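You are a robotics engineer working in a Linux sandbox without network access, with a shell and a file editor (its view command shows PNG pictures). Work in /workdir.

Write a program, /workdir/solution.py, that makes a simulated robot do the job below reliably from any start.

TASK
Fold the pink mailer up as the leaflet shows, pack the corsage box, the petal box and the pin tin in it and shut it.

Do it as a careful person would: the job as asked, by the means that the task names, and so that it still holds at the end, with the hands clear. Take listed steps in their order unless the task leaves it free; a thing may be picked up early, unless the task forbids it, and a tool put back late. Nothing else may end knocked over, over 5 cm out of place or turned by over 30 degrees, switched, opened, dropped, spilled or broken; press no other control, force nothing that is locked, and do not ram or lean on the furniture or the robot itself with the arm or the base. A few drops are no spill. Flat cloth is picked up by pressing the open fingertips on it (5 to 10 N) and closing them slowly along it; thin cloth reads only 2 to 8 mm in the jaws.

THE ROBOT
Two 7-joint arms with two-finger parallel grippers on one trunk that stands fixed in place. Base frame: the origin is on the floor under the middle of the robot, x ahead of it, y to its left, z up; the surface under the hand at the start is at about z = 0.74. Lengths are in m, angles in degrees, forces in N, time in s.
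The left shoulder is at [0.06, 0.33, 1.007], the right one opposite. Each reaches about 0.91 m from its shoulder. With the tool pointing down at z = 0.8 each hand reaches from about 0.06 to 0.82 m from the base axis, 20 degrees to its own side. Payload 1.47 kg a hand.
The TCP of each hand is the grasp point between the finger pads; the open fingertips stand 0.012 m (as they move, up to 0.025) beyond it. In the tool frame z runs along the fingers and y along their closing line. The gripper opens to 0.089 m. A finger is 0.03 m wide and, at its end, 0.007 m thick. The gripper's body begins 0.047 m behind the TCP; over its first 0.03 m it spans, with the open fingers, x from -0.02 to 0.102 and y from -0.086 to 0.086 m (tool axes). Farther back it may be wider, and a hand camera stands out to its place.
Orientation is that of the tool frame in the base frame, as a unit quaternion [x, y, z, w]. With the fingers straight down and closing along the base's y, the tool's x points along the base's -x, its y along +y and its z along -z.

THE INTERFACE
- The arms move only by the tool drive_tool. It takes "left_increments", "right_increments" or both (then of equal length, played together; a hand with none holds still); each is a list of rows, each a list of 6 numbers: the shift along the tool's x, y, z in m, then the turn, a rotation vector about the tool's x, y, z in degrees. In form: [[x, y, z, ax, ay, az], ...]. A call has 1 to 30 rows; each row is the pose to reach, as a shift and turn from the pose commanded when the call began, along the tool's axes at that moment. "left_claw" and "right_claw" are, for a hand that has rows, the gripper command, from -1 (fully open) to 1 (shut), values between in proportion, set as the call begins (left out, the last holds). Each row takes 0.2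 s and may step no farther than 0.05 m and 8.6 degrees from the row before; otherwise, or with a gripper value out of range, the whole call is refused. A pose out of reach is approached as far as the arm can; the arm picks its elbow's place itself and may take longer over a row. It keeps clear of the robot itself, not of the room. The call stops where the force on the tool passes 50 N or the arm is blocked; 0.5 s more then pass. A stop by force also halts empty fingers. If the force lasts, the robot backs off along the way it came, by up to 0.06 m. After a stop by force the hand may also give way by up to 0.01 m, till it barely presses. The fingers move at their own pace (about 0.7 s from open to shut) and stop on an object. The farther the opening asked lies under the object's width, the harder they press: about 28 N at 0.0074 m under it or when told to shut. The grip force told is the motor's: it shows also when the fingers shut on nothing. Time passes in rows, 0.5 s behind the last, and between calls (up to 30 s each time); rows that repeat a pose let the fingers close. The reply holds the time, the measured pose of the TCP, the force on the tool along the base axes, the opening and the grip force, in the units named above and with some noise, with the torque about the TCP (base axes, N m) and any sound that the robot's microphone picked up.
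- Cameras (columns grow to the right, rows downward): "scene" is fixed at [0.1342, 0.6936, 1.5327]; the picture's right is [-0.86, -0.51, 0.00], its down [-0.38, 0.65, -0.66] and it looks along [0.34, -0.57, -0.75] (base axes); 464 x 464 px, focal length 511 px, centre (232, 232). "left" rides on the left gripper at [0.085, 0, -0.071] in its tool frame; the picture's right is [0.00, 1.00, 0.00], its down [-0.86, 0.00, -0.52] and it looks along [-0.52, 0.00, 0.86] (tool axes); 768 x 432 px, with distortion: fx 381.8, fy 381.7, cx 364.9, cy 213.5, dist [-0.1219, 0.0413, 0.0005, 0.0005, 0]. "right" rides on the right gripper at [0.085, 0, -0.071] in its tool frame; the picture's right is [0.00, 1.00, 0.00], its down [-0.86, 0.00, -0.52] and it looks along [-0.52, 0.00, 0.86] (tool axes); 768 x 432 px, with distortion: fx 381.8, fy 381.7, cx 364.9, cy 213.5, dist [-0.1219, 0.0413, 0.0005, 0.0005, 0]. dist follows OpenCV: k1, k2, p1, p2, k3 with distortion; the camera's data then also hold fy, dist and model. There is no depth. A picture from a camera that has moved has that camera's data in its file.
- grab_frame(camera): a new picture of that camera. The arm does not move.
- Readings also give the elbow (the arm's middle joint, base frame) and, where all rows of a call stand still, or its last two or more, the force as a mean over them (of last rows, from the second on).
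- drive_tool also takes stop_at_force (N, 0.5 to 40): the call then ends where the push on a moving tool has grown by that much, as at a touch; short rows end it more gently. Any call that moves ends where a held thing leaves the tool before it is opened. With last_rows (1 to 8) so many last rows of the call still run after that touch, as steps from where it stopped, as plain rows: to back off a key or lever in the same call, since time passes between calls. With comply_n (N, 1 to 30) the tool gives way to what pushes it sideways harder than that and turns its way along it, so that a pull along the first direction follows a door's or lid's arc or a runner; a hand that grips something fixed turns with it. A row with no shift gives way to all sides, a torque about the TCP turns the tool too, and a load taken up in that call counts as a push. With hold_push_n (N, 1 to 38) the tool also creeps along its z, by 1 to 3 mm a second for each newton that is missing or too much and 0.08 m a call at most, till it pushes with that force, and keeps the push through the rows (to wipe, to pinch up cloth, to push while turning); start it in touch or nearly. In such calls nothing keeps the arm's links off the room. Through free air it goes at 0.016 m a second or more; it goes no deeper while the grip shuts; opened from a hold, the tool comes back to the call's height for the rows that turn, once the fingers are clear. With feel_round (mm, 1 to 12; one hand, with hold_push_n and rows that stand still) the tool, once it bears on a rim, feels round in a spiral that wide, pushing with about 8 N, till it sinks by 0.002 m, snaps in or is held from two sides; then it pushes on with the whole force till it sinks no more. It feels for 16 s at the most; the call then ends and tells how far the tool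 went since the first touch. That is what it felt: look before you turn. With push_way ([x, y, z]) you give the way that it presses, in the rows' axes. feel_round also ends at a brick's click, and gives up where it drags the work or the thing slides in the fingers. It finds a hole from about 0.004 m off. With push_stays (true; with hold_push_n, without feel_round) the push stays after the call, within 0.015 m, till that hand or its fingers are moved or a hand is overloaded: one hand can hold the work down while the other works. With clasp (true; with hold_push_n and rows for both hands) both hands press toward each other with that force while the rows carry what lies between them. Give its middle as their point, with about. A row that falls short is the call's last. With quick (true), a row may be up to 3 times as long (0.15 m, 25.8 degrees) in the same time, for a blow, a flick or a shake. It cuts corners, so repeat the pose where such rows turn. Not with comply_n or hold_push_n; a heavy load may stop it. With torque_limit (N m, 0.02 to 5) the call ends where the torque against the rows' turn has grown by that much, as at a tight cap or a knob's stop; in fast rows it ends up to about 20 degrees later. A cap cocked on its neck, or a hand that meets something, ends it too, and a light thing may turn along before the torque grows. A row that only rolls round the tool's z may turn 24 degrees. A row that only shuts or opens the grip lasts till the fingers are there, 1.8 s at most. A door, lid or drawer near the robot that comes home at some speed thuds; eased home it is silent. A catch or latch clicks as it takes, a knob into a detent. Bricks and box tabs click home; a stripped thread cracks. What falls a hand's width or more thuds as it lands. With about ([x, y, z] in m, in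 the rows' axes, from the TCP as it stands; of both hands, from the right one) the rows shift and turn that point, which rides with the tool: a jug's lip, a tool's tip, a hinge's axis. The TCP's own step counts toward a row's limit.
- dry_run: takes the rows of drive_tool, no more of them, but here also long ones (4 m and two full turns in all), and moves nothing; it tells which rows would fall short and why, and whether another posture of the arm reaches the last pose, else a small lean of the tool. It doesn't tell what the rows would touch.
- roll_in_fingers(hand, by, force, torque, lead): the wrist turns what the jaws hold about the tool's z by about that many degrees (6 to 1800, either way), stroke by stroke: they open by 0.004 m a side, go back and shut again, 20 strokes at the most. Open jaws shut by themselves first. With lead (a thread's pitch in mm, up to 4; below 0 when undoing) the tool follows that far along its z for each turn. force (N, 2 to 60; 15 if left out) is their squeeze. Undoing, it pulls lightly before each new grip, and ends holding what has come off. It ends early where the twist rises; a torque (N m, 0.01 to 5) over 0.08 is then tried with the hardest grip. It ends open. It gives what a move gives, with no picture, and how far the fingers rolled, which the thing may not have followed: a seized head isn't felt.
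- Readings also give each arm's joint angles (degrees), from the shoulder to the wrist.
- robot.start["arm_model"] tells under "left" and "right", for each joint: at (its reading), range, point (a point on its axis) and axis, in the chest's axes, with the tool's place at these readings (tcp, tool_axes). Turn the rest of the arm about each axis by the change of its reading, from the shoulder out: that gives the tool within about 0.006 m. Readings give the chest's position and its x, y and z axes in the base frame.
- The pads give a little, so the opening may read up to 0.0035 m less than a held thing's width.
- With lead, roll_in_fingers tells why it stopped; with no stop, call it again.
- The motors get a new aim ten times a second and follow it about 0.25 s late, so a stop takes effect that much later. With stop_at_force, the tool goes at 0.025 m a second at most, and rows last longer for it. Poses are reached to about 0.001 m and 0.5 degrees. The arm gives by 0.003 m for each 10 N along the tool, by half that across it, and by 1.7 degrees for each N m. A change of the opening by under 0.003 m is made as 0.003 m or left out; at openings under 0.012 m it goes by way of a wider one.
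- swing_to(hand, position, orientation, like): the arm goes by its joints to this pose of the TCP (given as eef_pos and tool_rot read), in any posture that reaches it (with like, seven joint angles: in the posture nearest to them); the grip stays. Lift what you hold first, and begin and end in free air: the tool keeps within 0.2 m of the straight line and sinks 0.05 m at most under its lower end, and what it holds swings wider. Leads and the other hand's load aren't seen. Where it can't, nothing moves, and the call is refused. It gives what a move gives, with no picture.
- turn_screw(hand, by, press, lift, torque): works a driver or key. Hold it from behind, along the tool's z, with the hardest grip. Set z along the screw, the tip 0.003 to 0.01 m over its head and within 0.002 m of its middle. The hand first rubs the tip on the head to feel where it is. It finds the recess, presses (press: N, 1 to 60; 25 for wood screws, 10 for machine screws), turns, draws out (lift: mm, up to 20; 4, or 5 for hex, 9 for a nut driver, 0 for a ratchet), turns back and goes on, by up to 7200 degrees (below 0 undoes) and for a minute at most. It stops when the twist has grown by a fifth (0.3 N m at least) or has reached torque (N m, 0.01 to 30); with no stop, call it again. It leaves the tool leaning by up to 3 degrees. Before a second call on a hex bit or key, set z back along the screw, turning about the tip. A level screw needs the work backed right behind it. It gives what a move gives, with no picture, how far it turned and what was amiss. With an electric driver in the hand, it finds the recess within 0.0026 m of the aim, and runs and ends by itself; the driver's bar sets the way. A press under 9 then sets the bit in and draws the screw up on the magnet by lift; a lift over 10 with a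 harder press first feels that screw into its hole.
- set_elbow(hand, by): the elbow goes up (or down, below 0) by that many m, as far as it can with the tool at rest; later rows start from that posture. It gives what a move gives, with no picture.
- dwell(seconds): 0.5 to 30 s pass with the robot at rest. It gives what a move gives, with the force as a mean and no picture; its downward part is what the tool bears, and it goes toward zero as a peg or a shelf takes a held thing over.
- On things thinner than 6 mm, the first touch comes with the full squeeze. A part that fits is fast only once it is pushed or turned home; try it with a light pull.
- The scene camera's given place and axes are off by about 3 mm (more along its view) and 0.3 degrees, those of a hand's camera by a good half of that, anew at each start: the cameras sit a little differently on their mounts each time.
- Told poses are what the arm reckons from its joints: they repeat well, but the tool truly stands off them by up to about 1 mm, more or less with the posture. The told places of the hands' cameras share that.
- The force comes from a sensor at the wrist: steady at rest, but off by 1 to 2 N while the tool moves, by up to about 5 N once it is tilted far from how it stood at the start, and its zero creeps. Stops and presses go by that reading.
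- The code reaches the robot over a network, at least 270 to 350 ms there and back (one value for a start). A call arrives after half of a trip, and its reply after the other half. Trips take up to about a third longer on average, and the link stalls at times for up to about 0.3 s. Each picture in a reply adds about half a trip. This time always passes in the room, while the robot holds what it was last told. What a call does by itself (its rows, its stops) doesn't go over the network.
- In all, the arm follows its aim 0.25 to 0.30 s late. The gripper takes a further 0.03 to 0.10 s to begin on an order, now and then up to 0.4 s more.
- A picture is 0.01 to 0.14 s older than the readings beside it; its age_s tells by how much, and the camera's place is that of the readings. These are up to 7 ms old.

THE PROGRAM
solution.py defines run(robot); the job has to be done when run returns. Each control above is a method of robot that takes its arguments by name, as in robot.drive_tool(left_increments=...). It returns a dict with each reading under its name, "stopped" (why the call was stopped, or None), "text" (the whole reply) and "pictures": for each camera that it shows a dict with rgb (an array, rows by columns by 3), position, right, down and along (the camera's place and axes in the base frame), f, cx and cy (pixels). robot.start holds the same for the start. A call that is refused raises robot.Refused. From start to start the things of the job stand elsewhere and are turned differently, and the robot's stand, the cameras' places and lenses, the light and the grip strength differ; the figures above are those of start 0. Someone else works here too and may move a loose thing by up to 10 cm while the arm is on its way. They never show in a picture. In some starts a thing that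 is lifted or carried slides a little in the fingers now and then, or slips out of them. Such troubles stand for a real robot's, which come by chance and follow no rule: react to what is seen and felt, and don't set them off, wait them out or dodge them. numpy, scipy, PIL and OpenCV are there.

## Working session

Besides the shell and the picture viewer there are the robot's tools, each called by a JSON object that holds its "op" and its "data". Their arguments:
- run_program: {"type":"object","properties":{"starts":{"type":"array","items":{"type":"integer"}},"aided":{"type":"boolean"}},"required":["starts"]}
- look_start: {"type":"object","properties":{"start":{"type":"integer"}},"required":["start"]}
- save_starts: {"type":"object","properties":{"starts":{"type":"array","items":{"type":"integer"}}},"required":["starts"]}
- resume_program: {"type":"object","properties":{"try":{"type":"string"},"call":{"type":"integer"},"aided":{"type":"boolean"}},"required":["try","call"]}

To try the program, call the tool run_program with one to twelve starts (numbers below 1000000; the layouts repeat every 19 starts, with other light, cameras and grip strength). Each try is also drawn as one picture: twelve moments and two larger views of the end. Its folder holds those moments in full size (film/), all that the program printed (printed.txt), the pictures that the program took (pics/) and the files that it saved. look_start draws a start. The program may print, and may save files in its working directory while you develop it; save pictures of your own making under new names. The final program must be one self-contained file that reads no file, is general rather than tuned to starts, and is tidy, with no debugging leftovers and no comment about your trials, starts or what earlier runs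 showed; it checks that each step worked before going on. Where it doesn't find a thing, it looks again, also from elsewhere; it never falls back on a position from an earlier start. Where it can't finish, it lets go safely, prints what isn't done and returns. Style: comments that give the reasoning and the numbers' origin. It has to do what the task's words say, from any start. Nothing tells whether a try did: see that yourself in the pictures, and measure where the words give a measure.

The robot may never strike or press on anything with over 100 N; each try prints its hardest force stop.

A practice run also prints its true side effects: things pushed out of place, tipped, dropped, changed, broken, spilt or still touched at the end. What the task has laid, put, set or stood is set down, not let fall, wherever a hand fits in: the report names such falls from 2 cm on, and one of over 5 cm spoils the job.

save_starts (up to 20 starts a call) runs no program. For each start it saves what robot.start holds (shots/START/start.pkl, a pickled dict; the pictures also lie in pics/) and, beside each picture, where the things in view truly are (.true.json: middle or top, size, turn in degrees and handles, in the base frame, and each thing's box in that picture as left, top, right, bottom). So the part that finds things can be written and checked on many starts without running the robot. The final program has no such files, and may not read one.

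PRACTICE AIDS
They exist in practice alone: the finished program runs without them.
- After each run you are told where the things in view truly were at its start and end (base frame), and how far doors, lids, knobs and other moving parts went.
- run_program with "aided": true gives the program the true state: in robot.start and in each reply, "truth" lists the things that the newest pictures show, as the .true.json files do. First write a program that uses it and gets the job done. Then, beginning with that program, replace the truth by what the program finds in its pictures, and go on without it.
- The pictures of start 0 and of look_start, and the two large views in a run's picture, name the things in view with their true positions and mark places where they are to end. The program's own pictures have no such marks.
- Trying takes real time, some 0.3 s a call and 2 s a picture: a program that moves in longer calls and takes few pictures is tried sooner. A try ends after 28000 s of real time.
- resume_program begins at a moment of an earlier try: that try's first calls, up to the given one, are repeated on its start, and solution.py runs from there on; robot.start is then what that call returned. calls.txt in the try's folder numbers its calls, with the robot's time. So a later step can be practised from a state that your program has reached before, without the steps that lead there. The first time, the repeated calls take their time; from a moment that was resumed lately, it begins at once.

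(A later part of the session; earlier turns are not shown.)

{"op": "run_program", "data": {"starts": [15,16,18,26,33,57], "aided": true}}

```text
start 15: the program ran to its end; ended at 703 s after 339 calls; force stops 0; side effects: none; picture: runs/064_start15/film.png
truly, at the start (base frame, m): pink mailer middle [0.444, 0.236, 0.741], turned -97.0 degrees; corsage box middle [0.436, -0.087, 0.756], turned 35.0 degrees; pink mailer inside top [0.448, 0.236, 0.743], turned -97.0 degrees; petal box middle [0.486, -0.156, 0.755], turned 35.0 degrees; pin tin middle [0.535, -0.226, 0.754], turned 35.0 degrees; order board middle [0.486, -0.156, 0.743], turned 35.0 degrees; pink mailer right inner wall middle [0.418, 0.034, 0.741], turned to 0.0 degrees (shut 90.0, open 0.0); pink mailer right wall top middle [0.422, 0.068, 0.741], turned to 0.0 degrees (shut 90.0, open 0.0); pink mailer front wall middle [0.353, 0.248, 0.741], turned to 0.0 degrees (shut 90.0, open 0.0); pink mailer right outer wall middle [0.427, 0.102, 0.741], turned to 0.0 degrees (shut 90.0, open 0.0); pink mailer right back ear middle [0.519, 0.098, 0.741], turned to 0.0 degrees (shut 90.0, open 0.0); pink mailer left front ear middle [0.37, 0.374, 0.741], turned to -0.0 degrees (shut 90.0, open 0.0); pink mailer left outer wall middle [0.462, 0.37, 0.741], turned to 0.0 degrees (shut 90.0, open 0.0); pink mailer right front ear middle [0.337, 0.122, 0.741], turned to -0.0 degrees (shut 90.0, open 0.0); pink mailer back wall middle [0.537, 0.224, 0.741], turned to -0.0 degrees (shut 90.0, open 0.0); pink mailer left wall top middle [0.467, 0.404, 0.741], turned to 0.0 degrees (shut 90.0, open 0.0)
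truly, at the end (base frame, m): pink mailer middle [0.443, 0.21, 0.741], turned -86.0 degrees; pink mailer left wall top middle [0.436, 0.31, 0.805], turned to 86.9 degrees (shut 90.0, open 0.0); pink mailer left outer wall middle [0.436, 0.313, 0.773], turned to 89.6 degrees (shut 90.0, open 0.0); pink mailer left lid wing middle [0.438, 0.302, 0.779], turned to 89.1 degrees (shut 90.0, open 0.0); pink mailer left inner wall middle [0.437, 0.306, 0.774], turned to 92.4 degrees (shut 90.0, open 0.0); pink mailer lid middle [0.444, 0.21, 0.802], turned to 91.5 degrees (shut 90.0, open 0.0); pink mailer right wall top middle [0.45, 0.11, 0.804], turned to 90.5 degrees (shut 90.0, open 0.0); pink mailer back wall middle [0.504, 0.214, 0.773], turned to 90.7 degrees (shut 90.0, open 0.0); pink mailer right outer wall middle [0.451, 0.106, 0.773], turned to 89.6 degrees (shut 90.0, open 0.0); pink mailer tuck flap middle [0.385, 0.206, 0.772], turned to 88.1 degrees (shut 90.0, open 0.0); pink mailer front wall middle [0.382, 0.205, 0.773], turned to 89.7 degrees (shut 90.0, open 0.0); pink mailer right inner wall middle [0.45, 0.114, 0.773], turned to 88.9 degrees (shut 90.0, open 0.0); pink mailer right lid wing middle [0.45, 0.123, 0.779], turned to 103.2 degrees (shut 90.0, open 0.0); order board middle [0.486, -0.156, 0.743], turned 35.0 degrees
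truly, parts that move: pink mailer right inner wall turns from 90 (shut) to 0 (open) degrees: 0 at the start, 0 to 108.4 on the way, 88.9 at the end; pink mailer right wall top turns from 90 (shut) to 0 (open) degrees: 0 at the start, 0 to 99 on the way, 90.5 at the end; pink mailer front wall turns from 90 (shut) to 0 (open) degrees: 0 at the start, 0 to 161.3 on the way, 89.7 at the end; pink mailer right outer wall turns from 90 (shut) to 0 (open) degrees: 0 at the start, -0.7 to 90.4 on the way, 89.6 at the end; pink mailer right back ear turns from 90 (shut) to 0 (open) degrees: 0 at the start, -40.2 to 158.3 on the way, 90 at the end; pink mailer left front ear turns from 90 (shut) to 0 (open) degrees: -0 at the start, -78.4 to 162.8 on the way, 89.5 at the end; pink mailer left outer wall turns from 90 (shut) to 0 (open) degrees: 0 at the start, 0 to 90.4 on the way, 89.6 at the end; pink mailer right front ear turns from 90 (shut) to 0 (open) degrees: -0 at the start, -78.4 to 165.3 on the way, 89.5 at the end
The mailer is folded, packed and shut.

start 16: the program ran to its end; ended at 712 s after 344 calls; force stops 0; side effects: none; picture: runs/064_start16/film.png
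truly, at the start (base frame, m): pink mailer middle [0.447, 0.142, 0.741], turned -112.0 degrees; corsage box middle [0.571, -0.187, 0.756], turned -1.0 degrees; pink mailer inside top [0.45, 0.141, 0.743], turned -112.0 degrees; petal box middle [0.569, -0.272, 0.755], turned -1.0 degrees; pin tin middle [0.567, -0.357, 0.754], turned -1.0 degrees; pink mailer front wall middle [0.361, 0.177, 0.741], turned to 0.0 degrees (shut 90.0, open 0.0); pink mailer back wall middle [0.533, 0.107, 0.741], turned to -0.0 degrees (shut 90.0, open 0.0); pink mailer left outer wall middle [0.497, 0.267, 0.741], turned to 0.0 degrees (shut 90.0, open 0.0); pink mailer left front ear middle [0.409, 0.294, 0.741], turned to -0.0 degrees (shut 90.0, open 0.0); pink mailer left wall top middle [0.51, 0.3, 0.741], turned to 0.0 degrees (shut 90.0, open 0.0); pink mailer right outer wall middle [0.397, 0.017, 0.741], turned to 0.0 degrees (shut 90.0, open 0.0); pink mailer left back ear middle [0.579, 0.226, 0.741], turned to 0.0 degrees (shut 90.0, open 0.0); pink mailer right front ear middle [0.314, 0.058, 0.741], turned to -0.0 degrees (shut 90.0, open 0.0); pink mailer right back ear middle [0.484, -0.01, 0.741], turned to 0.0 degrees (shut 90.0, open 0.0); pink mailer left inner wall middle [0.522, 0.332, 0.741], turned to 0.0 degrees (shut 90.0, open 0.0); pink mailer right wall top middle [0.384, -0.016, 0.741], turned to 0.0 degrees (shut 90.0, open 0.0)
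truly, at the end (base frame, m): pink mailer left wall top middle [0.442, 0.312, 0.804], turned to 93.5 degrees (shut 90.0, open 0.0); pink mailer left outer wall middle [0.442, 0.315, 0.773], turned to 89.6 degrees (shut 90.0, open 0.0); pink mailer left lid wing middle [0.443, 0.304, 0.779], turned to 89.0 degrees (shut 90.0, open 0.0); pink mailer left inner wall middle [0.442, 0.308, 0.773], turned to 85.8 degrees (shut 90.0, open 0.0); pink mailer lid middle [0.447, 0.212, 0.802], turned to 91.5 degrees (shut 90.0, open 0.0); pink mailer right wall top middle [0.451, 0.112, 0.804], turned to 91.1 degrees (shut 90.0, open 0.0); pink mailer back wall middle [0.508, 0.215, 0.773], turned to 90.7 degrees (shut 90.0, open 0.0); pink mailer right outer wall middle [0.451, 0.109, 0.773], turned to 89.6 degrees (shut 90.0, open 0.0); pink mailer tuck flap middle [0.388, 0.209, 0.772], turned to 88.1 degrees (shut 90.0, open 0.0); pink mailer front wall middle [0.385, 0.209, 0.773], turned to 89.7 degrees (shut 90.0, open 0.0); pink mailer right inner wall middle [0.451, 0.116, 0.773], turned to 88.2 degrees (shut 90.0, open 0.0); pink mailer right lid wing middle [0.451, 0.125, 0.779], turned to 103.1 degrees (shut 90.0, open 0.0); order board middle [0.569, -0.272, 0.743], turned -1.0 degrees
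truly, parts that move: pink mailer front wall turns from 90 (shut) to 0 (open) degrees: 0 at the start, 0 to 160.4 on the way, 89.7 at the end; pink mailer back wall turns from 90 (shut) to 0 (open) degrees: -0 at the start, -0 to 163.2 on the way, 90.7 at the end; pink mailer left outer wall turns from 90 (shut) to 0 (open) degrees: 0 at the start, 0 to 90.4 on the way, 89.6 at the end; pink mailer left front ear turns from 90 (shut) to 0 (open) degrees: -0 at the start, -75.1 to 164 on the way, 89.5 at the end; pink mailer left wall top turns from 90 (shut) to 0 (open) degrees: 0 at the start, 0 to 98.6 on the way, 93.5 at the end; pink mailer right outer wall turns from 90 (shut) to 0 (open) degrees: 0 at the start, 0 to 90.4 on the way, 89.6 at the end; pink mailer left back ear turns from 90 (shut) to 0 (open) degrees: 0 at the start, -78.8 to 160.3 on the way, 89.6 at the end; pink mailer right front ear turns from 90 (shut) to 0 (open) degrees: -0 at the start, -75.1 to 165 on the way, 89.5 at the end
  #34 lift_front: right hand out of reach, approached as far as the arm can: row 1
  #192 roll_side: stopped in row 3 (left hand): the held thing left the tool; the commanded pose is now the measured one
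The mailer is folded, packed and shut.

start 18: the program ran to its end; ended at 720 s after 348 calls; force stops 0; side effects: none; picture: runs/064_start18/film.png
truly, at the start (base frame, m): pink mailer middle [0.408, 0.145, 0.741], turned -70.0 degrees; corsage box middle [0.47, -0.239, 0.756], turned -132.0 degrees; pink mailer inside top [0.412, 0.147, 0.743], turned -70.0 degrees; petal box middle [0.407, -0.183, 0.755], turned -132.0 degrees; pin tin middle [0.343, -0.127, 0.754], turned -132.0 degrees; pink mailer back wall middle [0.495, 0.177, 0.741], turned to -0.0 degrees (shut 90.0, open 0.0); pink mailer front wall middle [0.321, 0.114, 0.741], turned to 0.0 degrees (shut 90.0, open 0.0); pink mailer right outer wall middle [0.454, 0.018, 0.741], turned to 0.0 degrees (shut 90.0, open 0.0); pink mailer right back ear middle [0.537, 0.057, 0.741], turned to 0.0 degrees (shut 90.0, open 0.0); pink mailer left outer wall middle [0.362, 0.272, 0.741], turned to 0.0 degrees (shut 90.0, open 0.0); pink mailer left back ear middle [0.451, 0.296, 0.741], turned to 0.0 degrees (shut 90.0, open 0.0); pink mailer lid middle [0.581, 0.208, 0.741], turned to 0.0 degrees (shut 90.0, open 0.0); pink mailer right wall top middle [0.466, -0.014, 0.741], turned to 0.0 degrees (shut 90.0, open 0.0); pink mailer right front ear middle [0.365, -0.006, 0.741], turned to -0.0 degrees (shut 90.0, open 0.0); pink mailer left wall top middle [0.35, 0.305, 0.741], turned to 0.0 degrees (shut 90.0, open 0.0); pink mailer left front ear middle [0.278, 0.234, 0.741], turned to -0.0 degrees (shut 90.0, open 0.0)
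truly, at the end (base frame, m): pink mailer middle [0.443, 0.211, 0.741], turned -85.0 degrees; pink mailer left wall top middle [0.435, 0.311, 0.804], turned to 92.6 degrees (shut 90.0, open 0.0); pink mailer left outer wall middle [0.435, 0.314, 0.773], turned to 89.6 degrees (shut 90.0, open 0.0); pink mailer left lid wing middle [0.436, 0.303, 0.779], turned to 89.3 degrees (shut 90.0, open 0.0); pink mailer left inner wall middle [0.435, 0.307, 0.773], turned to 86.7 degrees (shut 90.0, open 0.0); pink mailer right wall top middle [0.452, 0.111, 0.804], turned to 92.7 degrees (shut 90.0, open 0.0); pink mailer lid middle [0.444, 0.211, 0.802], turned to 91.5 degrees (shut 90.0, open 0.0); pink mailer back wall middle [0.504, 0.216, 0.773], turned to 90.7 degrees (shut 90.0, open 0.0); pink mailer right outer wall middle [0.452, 0.108, 0.773], turned to 89.6 degrees (shut 90.0, open 0.0); pink mailer tuck flap middle [0.385, 0.206, 0.772], turned to 88.1 degrees (shut 90.0, open 0.0); pink mailer right inner wall middle [0.451, 0.115, 0.773], turned to 86.7 degrees (shut 90.0, open 0.0); pink mailer front wall middle [0.382, 0.206, 0.773], turned to 89.7 degrees (shut 90.0, open 0.0); pink mailer right lid wing middle [0.451, 0.125, 0.779], turned to 103.1 degrees (shut 90.0, open 0.0); order board middle [0.407, -0.183, 0.743], turned -132.0 degrees
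truly, parts that move: pink mailer back wall turns from 90 (shut) to 0 (open) degrees: -0 at the start, -0 to 162.9 on the way, 90.7 at the end; pink mailer front wall turns from 90 (shut) to 0 (open) degrees: 0 at the start, 0 to 160.9 on the way, 89.7 at the end; pink mailer right outer wall turns from 90 (shut) to 0 (open) degrees: 0 at the start, -0.5 to 90.4 on the way, 89.6 at the end; pink mailer right back ear turns from 90 (shut) to 0 (open) degrees: 0 at the start, -40 to 157.6 on the way, 90 at the end; pink mailer left outer wall turns from 90 (shut) to 0 (open) degrees: 0 at the start, 0 to 90.4 on the way, 89.6 at the end; pink mailer left back ear turns from 90 (shut) to 0 (open) degrees: 0 at the start, -78.8 to 157.1 on the way, 89.6 at the end; pink mailer lid turns from 90 (shut) to 0 (open) degrees: 0 at the start, -77.2 to 91.5 on the way, 91.5 at the end; pink mailer right wall top turns from 90 (shut) to 0 (open) degrees: 0 at the start, 0 to 99 on the way, 92.7 at the end
  #39 lift_front: right hand out of reach, approached as far as the arm can: row 1
The mailer is folded, packed and shut.

start 26: the program ran to its end; ended at 742 s after 366 calls; force stops 0; side effects: none; picture: runs/064_start26/film.png
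truly, at the start (base frame, m): pink mailer middle [0.369, 0.181, 0.741], turned -90.0 degrees; corsage box middle [0.267, -0.149, 0.756], turned 84.0 degrees; pink mailer inside top [0.373, 0.181, 0.743], turned -90.0 degrees; petal box middle [0.351, -0.158, 0.755], turned 84.0 degrees; pin tin middle [0.436, -0.167, 0.754], turned 84.0 degrees; pink mailer back wall middle [0.463, 0.181, 0.741], turned to -0.0 degrees (shut 90.0, open 0.0); pink mailer left back ear middle [0.462, 0.308, 0.741], turned to 0.0 degrees (shut 90.0, open 0.0); pink mailer left lid wing middle [0.555, 0.296, 0.741], turned to 0.0 degrees (shut 90.0, open 0.0); pink mailer lid middle [0.554, 0.18, 0.741], turned to -0.0 degrees (shut 90.0, open 0.0); pink mailer left outer wall middle [0.37, 0.316, 0.741], turned to 0.0 degrees (shut 90.0, open 0.0); pink mailer left wall top middle [0.37, 0.351, 0.741], turned to 0.0 degrees (shut 90.0, open 0.0); pink mailer tuck flap middle [0.642, 0.18, 0.741], turned to -0.0 degrees (shut 90.0, open 0.0); pink mailer left inner wall middle [0.37, 0.385, 0.741], turned to 0.0 degrees (shut 90.0, open 0.0); pink mailer right back ear middle [0.461, 0.053, 0.741], turned to 0.0 degrees (shut 90.0, open 0.0); pink mailer right lid wing middle [0.555, 0.065, 0.741], turned to 0.0 degrees (shut 90.0, open 0.0); pink mailer front wall middle [0.277, 0.181, 0.741], turned to 0.0 degrees (shut 90.0, open 0.0)
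truly, at the end (base frame, m): pink mailer middle [0.442, 0.21, 0.741], turned -84.0 degrees; pink mailer left wall top middle [0.431, 0.31, 0.804], turned to 93.5 degrees (shut 90.0, open 0.0); pink mailer left outer wall middle [0.431, 0.313, 0.773], turned to 89.6 degrees (shut 90.0, open 0.0); pink mailer left lid wing middle [0.433, 0.302, 0.779], turned to 89.0 degrees (shut 90.0, open 0.0); pink mailer left inner wall middle [0.432, 0.306, 0.773], turned to 85.9 degrees (shut 90.0, open 0.0); pink mailer lid middle [0.443, 0.21, 0.802], turned to 91.5 degrees (shut 90.0, open 0.0); pink mailer right wall top middle [0.453, 0.11, 0.804], turned to 90.6 degrees (shut 90.0, open 0.0); pink mailer back wall middle [0.503, 0.216, 0.773], turned to 90.7 degrees (shut 90.0, open 0.0); pink mailer right outer wall middle [0.453, 0.107, 0.773], turned to 89.6 degrees (shut 90.0, open 0.0); pink mailer tuck flap middle [0.384, 0.204, 0.772], turned to 88.1 degrees (shut 90.0, open 0.0); pink mailer front wall middle [0.381, 0.203, 0.773], turned to 89.7 degrees (shut 90.0, open 0.0); pink mailer right inner wall middle [0.452, 0.114, 0.773], turned to 88.7 degrees (shut 90.0, open 0.0); pink mailer right lid wing middle [0.452, 0.124, 0.779], turned to 103.1 degrees (shut 90.0, open 0.0); order board middle [0.351, -0.158, 0.743], turned 84.0 degrees; mailer leaflet middle [0.839, 0.329, 0.873], turned -107.0 degrees
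truly, parts that move: pink mailer back wall turns from 90 (shut) to 0 (open) degrees: -0 at the start, -0.4 to 161.2 on the way, 90.7 at the end; pink mailer left back ear turns from 90 (shut) to 0 (open) degrees: 0 at the start, -71.1 to 158 on the way, 89.6 at the end; pink mailer left lid wing turns from 90 (shut) to 0 (open) degrees: 0 at the start, 0 to 166.8 on the way, 89 at the end; pink mailer lid turns from 90 (shut) to 0 (open) degrees: -0 at the start, -75.5 to 91.5 on the way, 91.5 at the end; pink mailer left outer wall turns from 90 (shut) to 0 (open) degrees: 0 at the start, 0 to 90.4 on the way, 89.6 at the end; pink mailer left wall top turns from 90 (shut) to 0 (open) degrees: 0 at the start, 0 to 98.7 on the way, 93.5 at the end; pink mailer tuck flap turns from 90 (shut) to 0 (open) degrees: -0 at the start, -0.4 to 148.2 on the way, 88.1 at the end; pink mailer left inner wall turns from 90 (shut) to 0 (open) degrees: 0 at the start, 0 to 109.6 on the way, 85.9 at the end
packing the petal box: the fingers did not close on the petal box; looking again
The mailer is folded, packed and shut.

start 33: the program ran to its end; ended at 702 s after 344 calls; force stops 0; side effects: none; picture: runs/064_start33/film.png
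truly, at the start (base frame, m): pink mailer middle [0.524, 0.228, 0.741], turned -78.0 degrees; corsage box middle [0.531, -0.099, 0.756], turned -46.0 degrees; pink mailer inside top [0.528, 0.229, 0.743], turned -78.0 degrees; petal box middle [0.47, -0.159, 0.755], turned -46.0 degrees; pin tin middle [0.409, -0.218, 0.754], turned -46.0 degrees; pink mailer front wall middle [0.434, 0.208, 0.741], turned to 0.0 degrees (shut 90.0, open 0.0); order board middle [0.47, -0.159, 0.743], turned -46.0 degrees; pink mailer left front ear middle [0.407, 0.333, 0.741], turned to -0.0 degrees (shut 90.0, open 0.0); pink mailer left outer wall middle [0.495, 0.36, 0.741], turned to 0.0 degrees (shut 90.0, open 0.0); pink mailer back wall middle [0.615, 0.248, 0.741], turned to -0.0 degrees (shut 90.0, open 0.0); pink mailer right front ear middle [0.462, 0.084, 0.741], turned to -0.0 degrees (shut 90.0, open 0.0); pink mailer right outer wall middle [0.553, 0.096, 0.741], turned to 0.0 degrees (shut 90.0, open 0.0); pink mailer left wall top middle [0.488, 0.394, 0.741], turned to 0.0 degrees (shut 90.0, open 0.0); pink mailer left back ear middle [0.587, 0.372, 0.741], turned to 0.0 degrees (shut 90.0, open 0.0); pink mailer right wall top middle [0.56, 0.062, 0.741], turned to 0.0 degrees (shut 90.0, open 0.0); pink mailer right back ear middle [0.641, 0.123, 0.741], turned to 0.0 degrees (shut 90.0, open 0.0)
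truly, at the end (base frame, m): pink mailer left wall top middle [0.439, 0.311, 0.804], turned to 92.2 degrees (shut 90.0, open 0.0); pink mailer left outer wall middle [0.439, 0.314, 0.773], turned to 89.6 degrees (shut 90.0, open 0.0); pink mailer left lid wing middle [0.44, 0.303, 0.779], turned to 89.7 degrees (shut 90.0, open 0.0); pink mailer left inner wall middle [0.439, 0.307, 0.773], turned to 87.1 degrees (shut 90.0, open 0.0); pink mailer right wall top middle [0.451, 0.111, 0.804], turned to 92.3 degrees (shut 90.0, open 0.0); pink mailer lid middle [0.445, 0.211, 0.802], turned to 91.5 degrees (shut 90.0, open 0.0); pink mailer back wall middle [0.506, 0.215, 0.773], turned to 90.7 degrees (shut 90.0, open 0.0); pink mailer right outer wall middle [0.451, 0.108, 0.773], turned to 89.6 degrees (shut 90.0, open 0.0); pink mailer tuck flap middle [0.386, 0.207, 0.772], turned to 88.1 degrees (shut 90.0, open 0.0); pink mailer front wall middle [0.383, 0.207, 0.773], turned to 89.7 degrees (shut 90.0, open 0.0); pink mailer right inner wall middle [0.45, 0.115, 0.773], turned to 87.1 degrees (shut 90.0, open 0.0); pink mailer right lid wing middle [0.451, 0.124, 0.779], turned to 103.2 degrees (shut 90.0, open 0.0); order board middle [0.47, -0.159, 0.743], turned -46.0 degrees
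truly, parts that move: pink mailer front wall turns from 90 (shut) to 0 (open) degrees: 0 at the start, 0 to 161.6 on the way, 89.7 at the end; pink mailer left front ear turns from 90 (shut) to 0 (open) degrees: -0 at the start, -78.9 to 161.5 on the way, 89.5 at the end; pink mailer left outer wall turns from 90 (shut) to 0 (open) degrees: 0 at the start, 0 to 90.4 on the way, 89.6 at the end; pink mailer back wall turns from 90 (shut) to 0 (open) degrees: -0 at the start, -0.2 to 162.9 on the way, 90.7 at the end; pink mailer right front ear turns from 90 (shut) to 0 (open) degrees: -0 at the start, -78.9 to 164.6 on the way, 89.5 at the end; pink mailer right outer wall turns from 90 (shut) to 0 (open) degrees: 0 at the start, -0.3 to 90.4 on the way, 89.6 at the end; pink mailer left wall top turns from 90 (shut) to 0 (open) degrees: 0 at the start, 0 to 99.1 on the way, 92.2 at the end; pink mailer left back ear turns from 90 (shut) to 0 (open) degrees: 0 at the start, -78.8 to 161.5 on the way, 89.6 at the end
The mailer is folded, packed and shut.

start 57: the program ran to its end; ended at 694 s after 345 calls; force stops 0; side effects: none; picture: runs/064_start57/film.png
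truly, at the start (base frame, m): pink mailer middle [0.419, 0.2, 0.741], turned -79.0 degrees; corsage box middle [0.517, -0.177, 0.756], turned -90.0 degrees; pink mailer inside top [0.423, 0.201, 0.743], turned -79.0 degrees; petal box middle [0.432, -0.177, 0.755], turned -90.0 degrees; pin tin middle [0.347, -0.177, 0.754], turned -90.0 degrees; order board middle [0.432, -0.177, 0.743], turned -90.0 degrees; pink mailer front wall middle [0.328, 0.183, 0.741], turned to 0.0 degrees (shut 90.0, open 0.0); pink mailer left outer wall middle [0.394, 0.333, 0.741], turned to 0.0 degrees (shut 90.0, open 0.0); pink mailer back wall middle [0.511, 0.217, 0.741], turned to -0.0 degrees (shut 90.0, open 0.0); pink mailer left front ear middle [0.306, 0.309, 0.741], turned to -0.0 degrees (shut 90.0, open 0.0); pink mailer left wall top middle [0.388, 0.367, 0.741], turned to 0.0 degrees (shut 90.0, open 0.0); pink mailer left back ear middle [0.486, 0.342, 0.741], turned to 0.0 degrees (shut 90.0, open 0.0); pink mailer right outer wall middle [0.444, 0.067, 0.741], turned to 0.0 degrees (shut 90.0, open 0.0); pink mailer left inner wall middle [0.382, 0.401, 0.741], turned to 0.0 degrees (shut 90.0, open 0.0); pink mailer right front ear middle [0.352, 0.058, 0.741], turned to -0.0 degrees (shut 90.0, open 0.0); pink mailer right back ear middle [0.533, 0.092, 0.741], turned to 0.0 degrees (shut 90.0, open 0.0)
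truly, at the end (base frame, m): pink mailer left wall top middle [0.426, 0.307, 0.805], turned to 87.2 degrees (shut 90.0, open 0.0); pink mailer left outer wall middle [0.426, 0.311, 0.773], turned to 89.6 degrees (shut 90.0, open 0.0); pink mailer left inner wall middle [0.427, 0.304, 0.774], turned to 92.2 degrees (shut 90.0, open 0.0); pink mailer right wall top middle [0.453, 0.109, 0.804], turned to 93.0 degrees (shut 90.0, open 0.0); pink mailer lid middle [0.44, 0.208, 0.802], turned to 91.5 degrees (shut 90.0, open 0.0); pink mailer back wall middle [0.5, 0.216, 0.773], turned to 90.7 degrees (shut 90.0, open 0.0); pink mailer right outer wall middle [0.453, 0.105, 0.773], turned to 89.6 degrees (shut 90.0, open 0.0); pink mailer right inner wall middle [0.452, 0.113, 0.773], turned to 86.4 degrees (shut 90.0, open 0.0); pink mailer right lid wing middle [0.452, 0.122, 0.779], turned to 103.2 degrees (shut 90.0, open 0.0); pink mailer tuck flap middle [0.381, 0.2, 0.772], turned to 88.1 degrees (shut 90.0, open 0.0); pink mailer front wall middle [0.378, 0.2, 0.773], turned to 89.7 degrees (shut 90.0, open 0.0); order board middle [0.432, -0.177, 0.743], turned -90.0 degrees
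truly, parts that move: pink mailer front wall turns from 90 (shut) to 0 (open) degrees: 0 at the start, 0 to 161.4 on the way, 89.7 at the end; pink mailer left outer wall turns from 90 (shut) to 0 (open) degrees: 0 at the start, 0 to 90.4 on the way, 89.6 at the end; pink mailer back wall turns from 90 (shut) to 0 (open) degrees: -0 at the start, -0.2 to 163.4 on the way, 90.7 at the end; pink mailer left front ear turns from 90 (shut) to 0 (open) degrees: -0 at the start, -78.7 to 164 on the way, 89.5 at the end; pink mailer left wall top turns from 90 (shut) to 0 (open) degrees: 0 at the start, 0 to 98.9 on the way, 87.2 at the end; pink mailer left back ear turns from 90 (shut) to 0 (open) degrees: 0 at the start, -78.8 to 157.3 on the way, 89.5 at the end; pink mailer right outer wall turns from 90 (shut) to 0 (open) degrees: 0 at the start, -0.4 to 90.4 on the way, 89.6 at the end; pink mailer left inner wall turns from 90 (shut) to 0 (open) degrees: 0 at the start, 0 to 109.3 on the way, 92.2 at the end
  #33 lift_front: right hand out of reach, approached as far as the arm can: row 1
  #222 roll_side: stopped in row 3 (right hand): the held thing left the tool; the commanded pose is now the measured one
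The mailer is folded, packed and shut.
```

```bash
cd /workdir && cp -r fin fin_064 && wc -l fin/*.py && grep -n -i -B2 -A6 "did not close" runs/064_start26/dbg.txt runs/064_start26/printed.txt | cut -c1-200 | head -60
```

```text
  106 fin/a_geom.py
   94 fin/b_model.py
  235 fin/c_see.py
  153 fin/d_find.py
  262 fin/e_rig.py
  172 fin/f_job.py
  196 fin/g_flat.py
  222 fin/h_walls.py
  135 fin/i_pack.py
  179 fin/j_lid.py
   74 fin/k_run.py
 1828 total
runs/064_start26/dbg.txt-38-  things [('pet', [-91.0, -355.0], [-89.0, -356.0, 15.0]), ('pin', [-7.0, -364.0], [-4.0, -365.0, 14.0]), ('cor', [6.0, -46.0], [1.0, -47.0, 13.0])]
runs/064_start26/dbg.txt-39-== pack('petal box',) #249 t=494
runs/064_start26/dbg.txt:40:packing the petal box: the fingers did not close on the petal box; looking again
runs/064_start26/dbg.txt-41-fit #266 q=0.86 n=353 err 1.3 -0.6 -0.3 lid -6/-6 LT 90/94 LI 90/86 LW 7/7
runs/064_start26/dbg.txt-42-== pack('petal box',) #266 t=521
runs/064_start26/dbg.txt-43-== hunt('petal box',) #267 t=524
runs/064_start26/dbg.txt-44-fit #271 q=0.92 n=323 err 0.4 -1.2 -0.4 LT 90/94 LI 90/86
runs/064_start26/dbg.txt-45-fit #283 q=0.95 n=145 err 1.2 -1.3 -0.0 LT 90/94 LI 90/86
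runs/064_start26/dbg.txt-46-fit #290 q=0.92 n=323 err 0.6 -1.2 -0.5 LT 90/94 LI 90/86
--
runs/064_start26/printed.txt:1:packing the petal box: the fingers did not close on the petal box; looking again
runs/064_start26/printed.txt-2-The mailer is folded, packed and shut.
```

```bash
cd /workdir && cat fin/i_pack.py
```

```text
# ---------------------------------------------------------------- packing

BOX_ROOM = np.array([(x, -0.135) for x in np.arange(-0.12, 0.13, 0.02)])    # lets the open gripper down beside the box


def corners_in_box(job, name):
    return job.box.local(ITEMS[name].faces(job.things[name])[0])


def is_inside(job, name):
    return (abs(corners_in_box(job, name).mean(0)[:2]) < (0.06, 0.1)).all()


def is_packed(job, name):
    """In the box, clear of where the wings and the flap come down, and leaving the tin its room."""
    if name not in job.things or not is_inside(job, name):
        return False
    item, c = ITEMS[name], corners_in_box(job, name)
    (x, low, _), (_, high, _) = c.min(0), c.max(0)
    tin = ITEMS['pin tin']
    return x > -0.051 and low > -0.078 and high < 0.084 and (item is tin or max(low - tin.y, tin.y - high) > 0.0215)


def gate(M, at=TIP):
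    """Beside the box, where the hand may turn without meeting the lid's wing."""
    return M.pose((-0.03, -0.25, 0.13), 135, at=at)


def look_into_box(job):
    M = job.box
    job.go(-1, M.pose((-0.03, 0, 0.17), 180), opening=0.08)
    view = job.view('right')
    if not job.fit([view, job.view('left')]):
        raise Hitch('the mailer is not seen as expected')
    job.things = {name: f for name, f in job.things.items() if not is_inside(job, name)}
    note_things(job, [view])


def hunt(job, name):
    """Looks for a thing that is not where it was: in the box, then over the table on the right."""
    job.things.pop(name, None)
    job.go(-1, gate(job.box).up(0.04), opening=0.08)
    look_into_box(job)
    job.go(-1, gate(job.box).up(0.04))
    y = job.box.o[1]
    for x, dy, az in ((0.43, -0.27, 90), (0.43, -0.45, 90), (0.6, -0.35, 0), (0.3, -0.35, 150), (0.55, -0.55, 90)):
        if name in job.things:
            return
        job.go(-1, Pose((x, y + dy, TABLE + 0.27), az))
        note_things(job, [job.view('right'), job.view('scene')])
    if name not in job.things:
        raise GiveUp('the %s can no longer be found' % name)


def grasp_pose(job, name):
    """Fingertips at the level of the table, to either side of the thing's width."""
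    item, f, M = ITEMS[name], job.things[name], job.box
    at, p = (0, 0, tip_z(item.width)), V(f['x'], f['y'], TABLE)
    if is_inside(job, name):
        az = M.psi + (90 if item.round else 180 + wrap(f['psi'] - M.psi, 180))
        lean = 0 if item.round else np.interp(M.local(p)[1], (-0.05, -0.02, 0.02, 0.055), (8, 0, 0, -12))
        return Pose(p, az, M.vec(0, lean, 0)[:2], at)
    middle = heading_from(-1, p) + 60
    return Pose(p, 90 if item.round else middle + wrap(f['psi'] - middle, 180), at=at)


def pack(job, name):
    """The right hand takes a thing from wherever it lies and sets it down in its place in the box."""
    item = ITEMS[name]
    job.let_go()
    job.park(1)
    for _ in range(4):
        if name not in job.things:
            hunt(job, name)
            if is_packed(job, name):
                return
        inside, (x, y, _) = is_inside(job, name), corners_in_box(job, name).mean(0)
        if not inside and y > -0.195 and abs(x) < 0.15:
            job.park(-1)
            job.choose_station(LID_X, BOX_ROOM)
            job.drag(1)
            job.park(1)
            job.look()
        G = grasp_pose(job, name)
        way = [gate(job.box).up(0.04)] if inside != (job.box.local(job.aim[-1].tcp)[1] > -0.12) else []
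        job.go(-1, *way, G.up(0.14), opening=0.08)
        job.sync(-1)
        seen = find_item(job.view('right'), item, job.state, G.p[:2], 0.15)
        job.things.pop(name)
        if seen:
            job.things[name] = seen
            if seen['whole'] and math.hypot(seen['x'] - G.p[0], seen['y'] - G.p[1]) < 0.025:
                break
    else:
        raise Hitch('the %s is not seen under the hand' % name)

    # It may lie on the board, the table or the box's floor, so the fingertips feel for the ground.
    G = grasp_pose(job, name)
    job.go(-1, G.up(0.1), G.up(0.04), step=0.025, opening=item.width + (0.012 if inside else 0.02))
    job.things.pop(name)
    job.go(-1, G.up(-0.003), step=0.003, touch=2.5)
    ground = job.aim[-1].p[2] - TABLE
    if ground > 0.016 and not inside:
        raise Hitch('a finger came down on the %s' % name)
    height = item.height - 0.011
    G = G.up(min(ground, 0.006) + height)
    job.go(-1, G)
    if abs(job.grip(-1, item.width - 0.008) - item.width) > 0.004:
        raise Hitch('the fingers did not close on the %s' % name)

    def slot(M):
        """A leaning thing lands on its inner edge. The tin is gripped along x, between the other two."""
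        if item.round:
            return M.pose((-0.008, item.y, CARD + height), 90, at=G.at)
        edge = -math.copysign(item.width / 2, item.y)
        return M.pose((0.002, item.y + edge, CARD), 180, (0, item.lean), (0, edge, G.at[2] + height)).about(G.at)

    try:
        D = slot(job.box)
        way = [] if inside else [D.put(gate(job.box).p, G.at)]
        job.go(-1, G.up(0.03 if inside else 0.1), *way, step=0.03)
        if not inside and not job.fit([job.view('left')]):
            raise Hitch('the mailer is not seen as expected')
        D = slot(job.box)
        job.go(-1, D.up(0.03 if inside else 0.1), D.up(0.016), step=0.03)
    except Hitch:
        if job.opening(-1) > item.width - 0.004:       # still held: back to where it came from
            job.go(-1, job.aim[-1].up(0.05), G.up(0.1), G, step=0.03)
        raise
    job.go(-1, D.up(-0.003), step=0.002, touch=3)
    job.release(-1, item.width + 0.007, job.aim[-1].back(0.03), step=0.01)
    job.go(-1, job.aim[-1].moved(job.box.vec(-0.01, 0, 0.11)))
    look_into_box(job)
```

```bash
cd /workdir && t(){ awk -v a=$2 -v b=$3 '/^#/{n=substr($1,2)+0} n>=a&&n<=b' runs/$1/trace.txt | sed -E 's/\| [A-Za-z]+=[^|]*\| q/| q/' | cut -c1-230; }; t 064_start26 249 272; sed -n 30,60p runs/064_start26/dbg.txt | cut -c1-200
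```

```text
#250 t=496 swing:812 | l [-17, 239, 210] F[0, 0, 0] w30.0 | r [-31, -1, 170] F[0, 0, 0] w80.4 | q [-41, 10, 0, 118, 38, 94, -143] [23, 46, 51, 76, -35, 74, -105] ey-200 SWING_TO
#251 t=500 pack:1528 | l [-17, 239, 209] F[0, 0, 0] w30.0 | r [-92, -356, 163] F[0, 0, 0] w80.4 | q [-41, 10, 0, 118, 38, 94, -143] [-19, -32, 48, 148, 28, 57, -75] ey-253
#253 t=502 pack:1541 | l [-17, 239, 209] F[0, 0, -1] w30.0 | r [-90, -356, 63] F[0, 0, 0] w65.2 | q [-41, 10, 0, 118, 38, 94, -143] [-29, -13, 63, 155, 21, 33, -69] ey-269
#254 t=506 pack:1543 | l [-17, 239, 209] F[0, 0, 0] w30.0 | r [-90, -356, 36] F[0, 0, 0] w65.2 | q [-41, 10, 0, 118, 38, 94, -143] [-38, -3, 70, 156, 6, 25, -58] ey-294
#255 t=507 pack:1549 | l [-17, 239, 209] F[0, 0, 0] w30.0 | r [-88, -357, 36] F[0, 0, 0] w65.2 | q [-41, 10, 0, 118, 38, 94, -143] [-38, -2, 70, 156, 5, 25, -57] ey-296
#256 t=508 pack:1550 | l [-17, 239, 209] F[0, 0, 0] w30.0 | r [-88, -357, 36] F[0, 0, 0] w37.2 | q [-41, 10, 0, 118, 38, 94, -143] [-38, -2, 70, 156, 5, 25, -58] ey-296
#257 t=509 clear:997 | l [-17, 239, 209] F[0, 0, -1] w42.0 | r [-88, -357, 36] F[0, 0, 0] w37.2 | q [-41, 10, 0, 118, 38, 94, -143] [-38, -2, 70, 156, 5, 25, -58] ey-296
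#258 t=511 clear:1001 | l [-18, 279, 258] F[0, 0, -1] w42.0 | r [-88, -357, 36] F[0, 0, 0] w37.2 | q [-43, 11, -2, 107, 36, 104, -141] [-38, -2, 70, 156, 5, 25, -58] ey-296
#259 t=512 clear:997 | l [-18, 280, 258] F[0, 0, 0] w42.0 | r [-88, -357, 36] F[0, 0, 0] w49.3 | q [-43, 11, -2, 107, 36, 104, -141] [-38, -2, 70, 156, 5, 25, -58] ey-296
#260 t=516 clear:1001 | l [-18, 280, 258] F[0, 0, -1] w42.0 | r [-89, -357, 240] F[0, 0, 0] w49.3 | q [-43, 11, -2, 107, 36, 104, -141] [-19, -36, 41, 139, 24, 72, -76] ey-251
#264 t=521 relocate:936 | l [-15, 234, 240] F[0, 0, 0] w42.0 | r [-15, -246, 241] F[3, 0, -3] w49.3 | q [-41, 7, 0, 116, 39, 98, -140] [-7, -12, 24, 139, 73, 60, -118] ey-307
#267 t=524 swing:812 | l [-18, 240, 210] F[0, 0, -1] w42.0 | r [-15, -246, 240] F[3, 0, -3] w49.3 | q [-41, 10, 0, 118, 38, 95, -143] [-7, -12, 24, 139, 73, 60, -118] ey-307 SWING_TO
#268 t=527 hunt:1484 | l [-18, 240, 210] F[-1, 0, 0] w42.0 | r [-31, -250, 195] F[-1, 0, 0] w80.4 | q [-41, 9, 0, 118, 38, 94, -143] [-11, -4, 48, 125, 3, 57, -98] ey-294
#269 t=530 look_into_box:1473 | l [-17, 240, 210] F[0, 0, 0] w42.0 | r [-28, -1, 172] F[0, 0, 0] w80.4 | q [-41, 10, 0, 118, 38, 94, -143] [26, 44, 47, 76, -32, 73, -106] ey-196
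#272 t=534 hunt:1486 | l [-18, 240, 210] F[0, 0, 0] w42.0 | r [-33, -252, 196] F[-1, 0, 0] w80.4 | q [-41, 9, 0, 118, 38, 94, -143] [-11, -5, 49, 126, 4, 57, -99] ey-293
fit #203 q=0.95 n=159 err 2.9 -1.2 0.5 LT 90/94 LI 90/86 RO 44/40
== roll_side(-1,) #203 t=398
fit #209 q=0.94 n=286 err 3.2 0.2 -0.6 LT 90/94 LI 90/86
  #224 roll_side: heard: click, click
fit #229 q=0.90 n=148 err 3.9 2.9 -1.4 LT 90/94 LI 90/86
== pack('corsage box',) #233 t=461
fit #242 q=0.95 n=144 err 1.0 -1.5 -0.1 LT 90/94 LI 90/86
fit #249 q=0.92 n=316 err 1.0 -1.5 -0.4 LT 90/94 LI 90/86
  things [('pet', [-91.0, -355.0], [-89.0, -356.0, 15.0]), ('pin', [-7.0, -364.0], [-4.0, -365.0, 14.0]), ('cor', [6.0, -46.0], [1.0, -47.0, 13.0])]
== pack('petal box',) #249 t=494
packing the petal box: the fingers did not close on the petal box; looking again
fit #266 q=0.86 n=353 err 1.3 -0.6 -0.3 lid -6/-6 LT 90/94 LI 90/86 LW 7/7
== pack('petal box',) #266 t=521
== hunt('petal box',) #267 t=524
fit #271 q=0.92 n=323 err 0.4 -1.2 -0.4 LT 90/94 LI 90/86
fit #283 q=0.95 n=145 err 1.2 -1.3 -0.0 LT 90/94 LI 90/86
fit #290 q=0.92 n=323 err 0.6 -1.2 -0.5 LT 90/94 LI 90/86
  things [('pin', [-2.0, -365.0], [-4.0, -365.0, 14.0]), ('cor', [8.0, -46.0], [1.0, -47.0, 13.0]), ('pet', [0.0, 50.0], [2.0, 51.0, 12.0])]
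== pack('pin tin',) #290 t=568
fit #299 q=0.95 n=145 err 0.9 -1.1 -0.1 LT 90/94 LI 90/86
fit #306 q=0.92 n=327 err 0.1 -0.9 -0.3 LT 90/94 LI 90/86
  things [('cor', [10.0, -46.0], [1.0, -47.0, 13.0]), ('pet', [-0.0, 50.0], [2.0, 51.0, 12.0]), ('pin', [-8.0, 5.0], [-7.0, 5.0, 11.0])]
== fold_lid_parts #306 t=602
fit #313 q=0.88 n=282 err 0.2 -0.6 0.0 LT 90/94 LI 90/86
fit #346 q=0.85 n=450 err 0.2 -1.2 0.1 flap 81/78 LT 90/94 LI 90/86 LW 82/88 RW 103/104
== shut_lid #346 t=683
== tuck_flap #346 t=683
fit #354 q=0.87 n=260 err 0.1 2.1 -0.3 LT 90/94 LI 90/86 LW 82/88
fit #366 q=0.76 n=340 err 0.4 -2.6 0.4 lid 90/92 flap 89/88 LT 90/94 LI 90/86 LW 82/89
The mailer is folded, packed and shut.
```

```bash
cd /workdir && t(){ awk -v a=$2 -v b=$3 '/^#/{n=substr($1,2)+0} n>=a&&n<=b' runs/$1/trace.txt | sed -E 's/\| l \[[^|]*\|/|/' | cut -c1-200; }; t 064_start26 251 256; t 064_start26 273 283; ls runs/064_start26 runs/064_start26/pics | head -30
```

```text
#251 t=500 pack:1528 | r [-92, -356, 163] F[0, 0, 0] w80.4 | back=89 LBE=90 LW=7 lid=-6 LO=90 LT=94 LI=86 RBE=90 LFE=90 front=90 RI=89 RO=90 RT=91 RFE=90 | q [-41, 10, 0, 118, 38, 94, -143] [-19, -32,
#253 t=502 pack:1541 | r [-90, -356, 63] F[0, 0, 0] w65.2 | back=89 LBE=90 LW=7 lid=-6 LO=90 LT=94 LI=86 RBE=90 LFE=90 front=90 RI=89 RO=90 RT=91 RFE=90 | q [-41, 10, 0, 118, 38, 94, -143] [-29, -13, 
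#254 t=506 pack:1543 | r [-90, -356, 36] F[0, 0, 0] w65.2 | back=89 LBE=90 LW=7 lid=-6 LO=90 LT=94 LI=86 RBE=90 LFE=90 front=90 RI=89 RO=90 RT=91 RFE=90 | q [-41, 10, 0, 118, 38, 94, -143] [-38, -3, 7
#255 t=507 pack:1549 | r [-88, -357, 36] F[0, 0, 0] w65.2 | back=89 LBE=90 LW=7 lid=-6 LO=90 LT=94 LI=86 RBE=90 LFE=90 front=90 RI=89 RO=90 RT=91 RFE=90 | q [-41, 10, 0, 118, 38, 94, -143] [-38, -2, 7
#256 t=508 pack:1550 | r [-88, -357, 36] F[0, 0, 0] w37.2 | back=89 LBE=90 LW=7 lid=-6 LO=90 LT=94 LI=86 RBE=90 LFE=90 front=90 RI=89 RO=90 RT=91 RFE=90 | q [-41, 10, 0, 118, 38, 94, -143] [-38, -2, 7
#273 t=537 hunt:1491 | r [-11, -272, 271] F[0, 0, 0] w80.4 | back=89 LBE=90 LW=7 lid=-6 LO=90 LT=94 LI=86 RBE=90 LFE=90 front=90 RI=89 RO=90 RT=91 RFE=90 | q [-41, 9, 0, 118, 38, 94, -143] [-19, -9, 5
#276 t=540 pack:1528 | r [-158, -338, 164] F[0, 0, 0] w80.4 | back=89 LBE=90 LW=7 lid=-6 LO=90 LT=94 LI=86 RBE=90 LFE=90 front=90 RI=89 RO=90 RT=91 RFE=90 | q [-41, 9, 0, 118, 38, 94, -143] [-2, -41, 
#278 t=543 pack:1541 | r [-155, -338, 64] F[0, 0, 0] w65.2 | back=89 LBE=90 LW=7 lid=-6 LO=90 LT=94 LI=86 RBE=90 LFE=90 front=90 RI=89 RO=90 RT=91 RFE=90 | q [-41, 9, 0, 118, 38, 94, -143] [-8, -23, 5
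#279 t=547 pack:1543 | r [-155, -338, 26] F[-1, 0, 2] w65.5 | back=89 LBE=90 LW=7 lid=-6 LO=90 LT=94 LI=86 RBE=90 LFE=90 front=90 RI=89 RO=90 RT=91 RFE=90 | q [-41, 9, 0, 118, 38, 94, -143] [-16, -11,
#280 t=548 pack:1549 | r [-156, -339, 33] F[0, 0, 0] w65.2 | back=89 LBE=90 LW=7 lid=-6 LO=90 LT=94 LI=86 RBE=90 LFE=90 front=90 RI=89 RO=90 RT=91 RFE=90 | q [-41, 9, 0, 118, 38, 94, -143] [-13, -14, 
#281 t=550 pack:1550 | r [-156, -339, 33] F[0, 0, 0] w44.0 | back=89 LBE=90 LW=7 lid=-6 LO=90 LT=94 LI=86 RBE=90 LFE=90 front=90 RI=89 RO=90 RT=91 RFE=90 | q [-41, 9, 0, 118, 38, 94, -143] [-12, -13, 
#282 t=554 pack:1563 | r [-32, -257, 153] F[0, 0, -1] w44.0 | back=89 LBE=90 LW=7 lid=-6 LO=90 LT=94 LI=86 RBE=90 LFE=90 front=90 RI=89 RO=90 RT=91 RFE=90 | q [-41, 9, 0, 118, 38, 94, -143] [5, -5, 29
runs/064_start26:
calls.txt
dbg.txt
film
film.png
log.pkl
pics
printed.txt
solution.py
trace.txt

runs/064_start26/pics:
000_left.json
000_left.png
000_right.json
000_right.png
000_scene.json
000_scene.png
005_right.json
005_right.png
006_scene.json
006_scene.png
007_scene.json
007_scene.png
008_right.json
008_right.png
009_left.json
009_left.png
011_left.json
011_left.png
```

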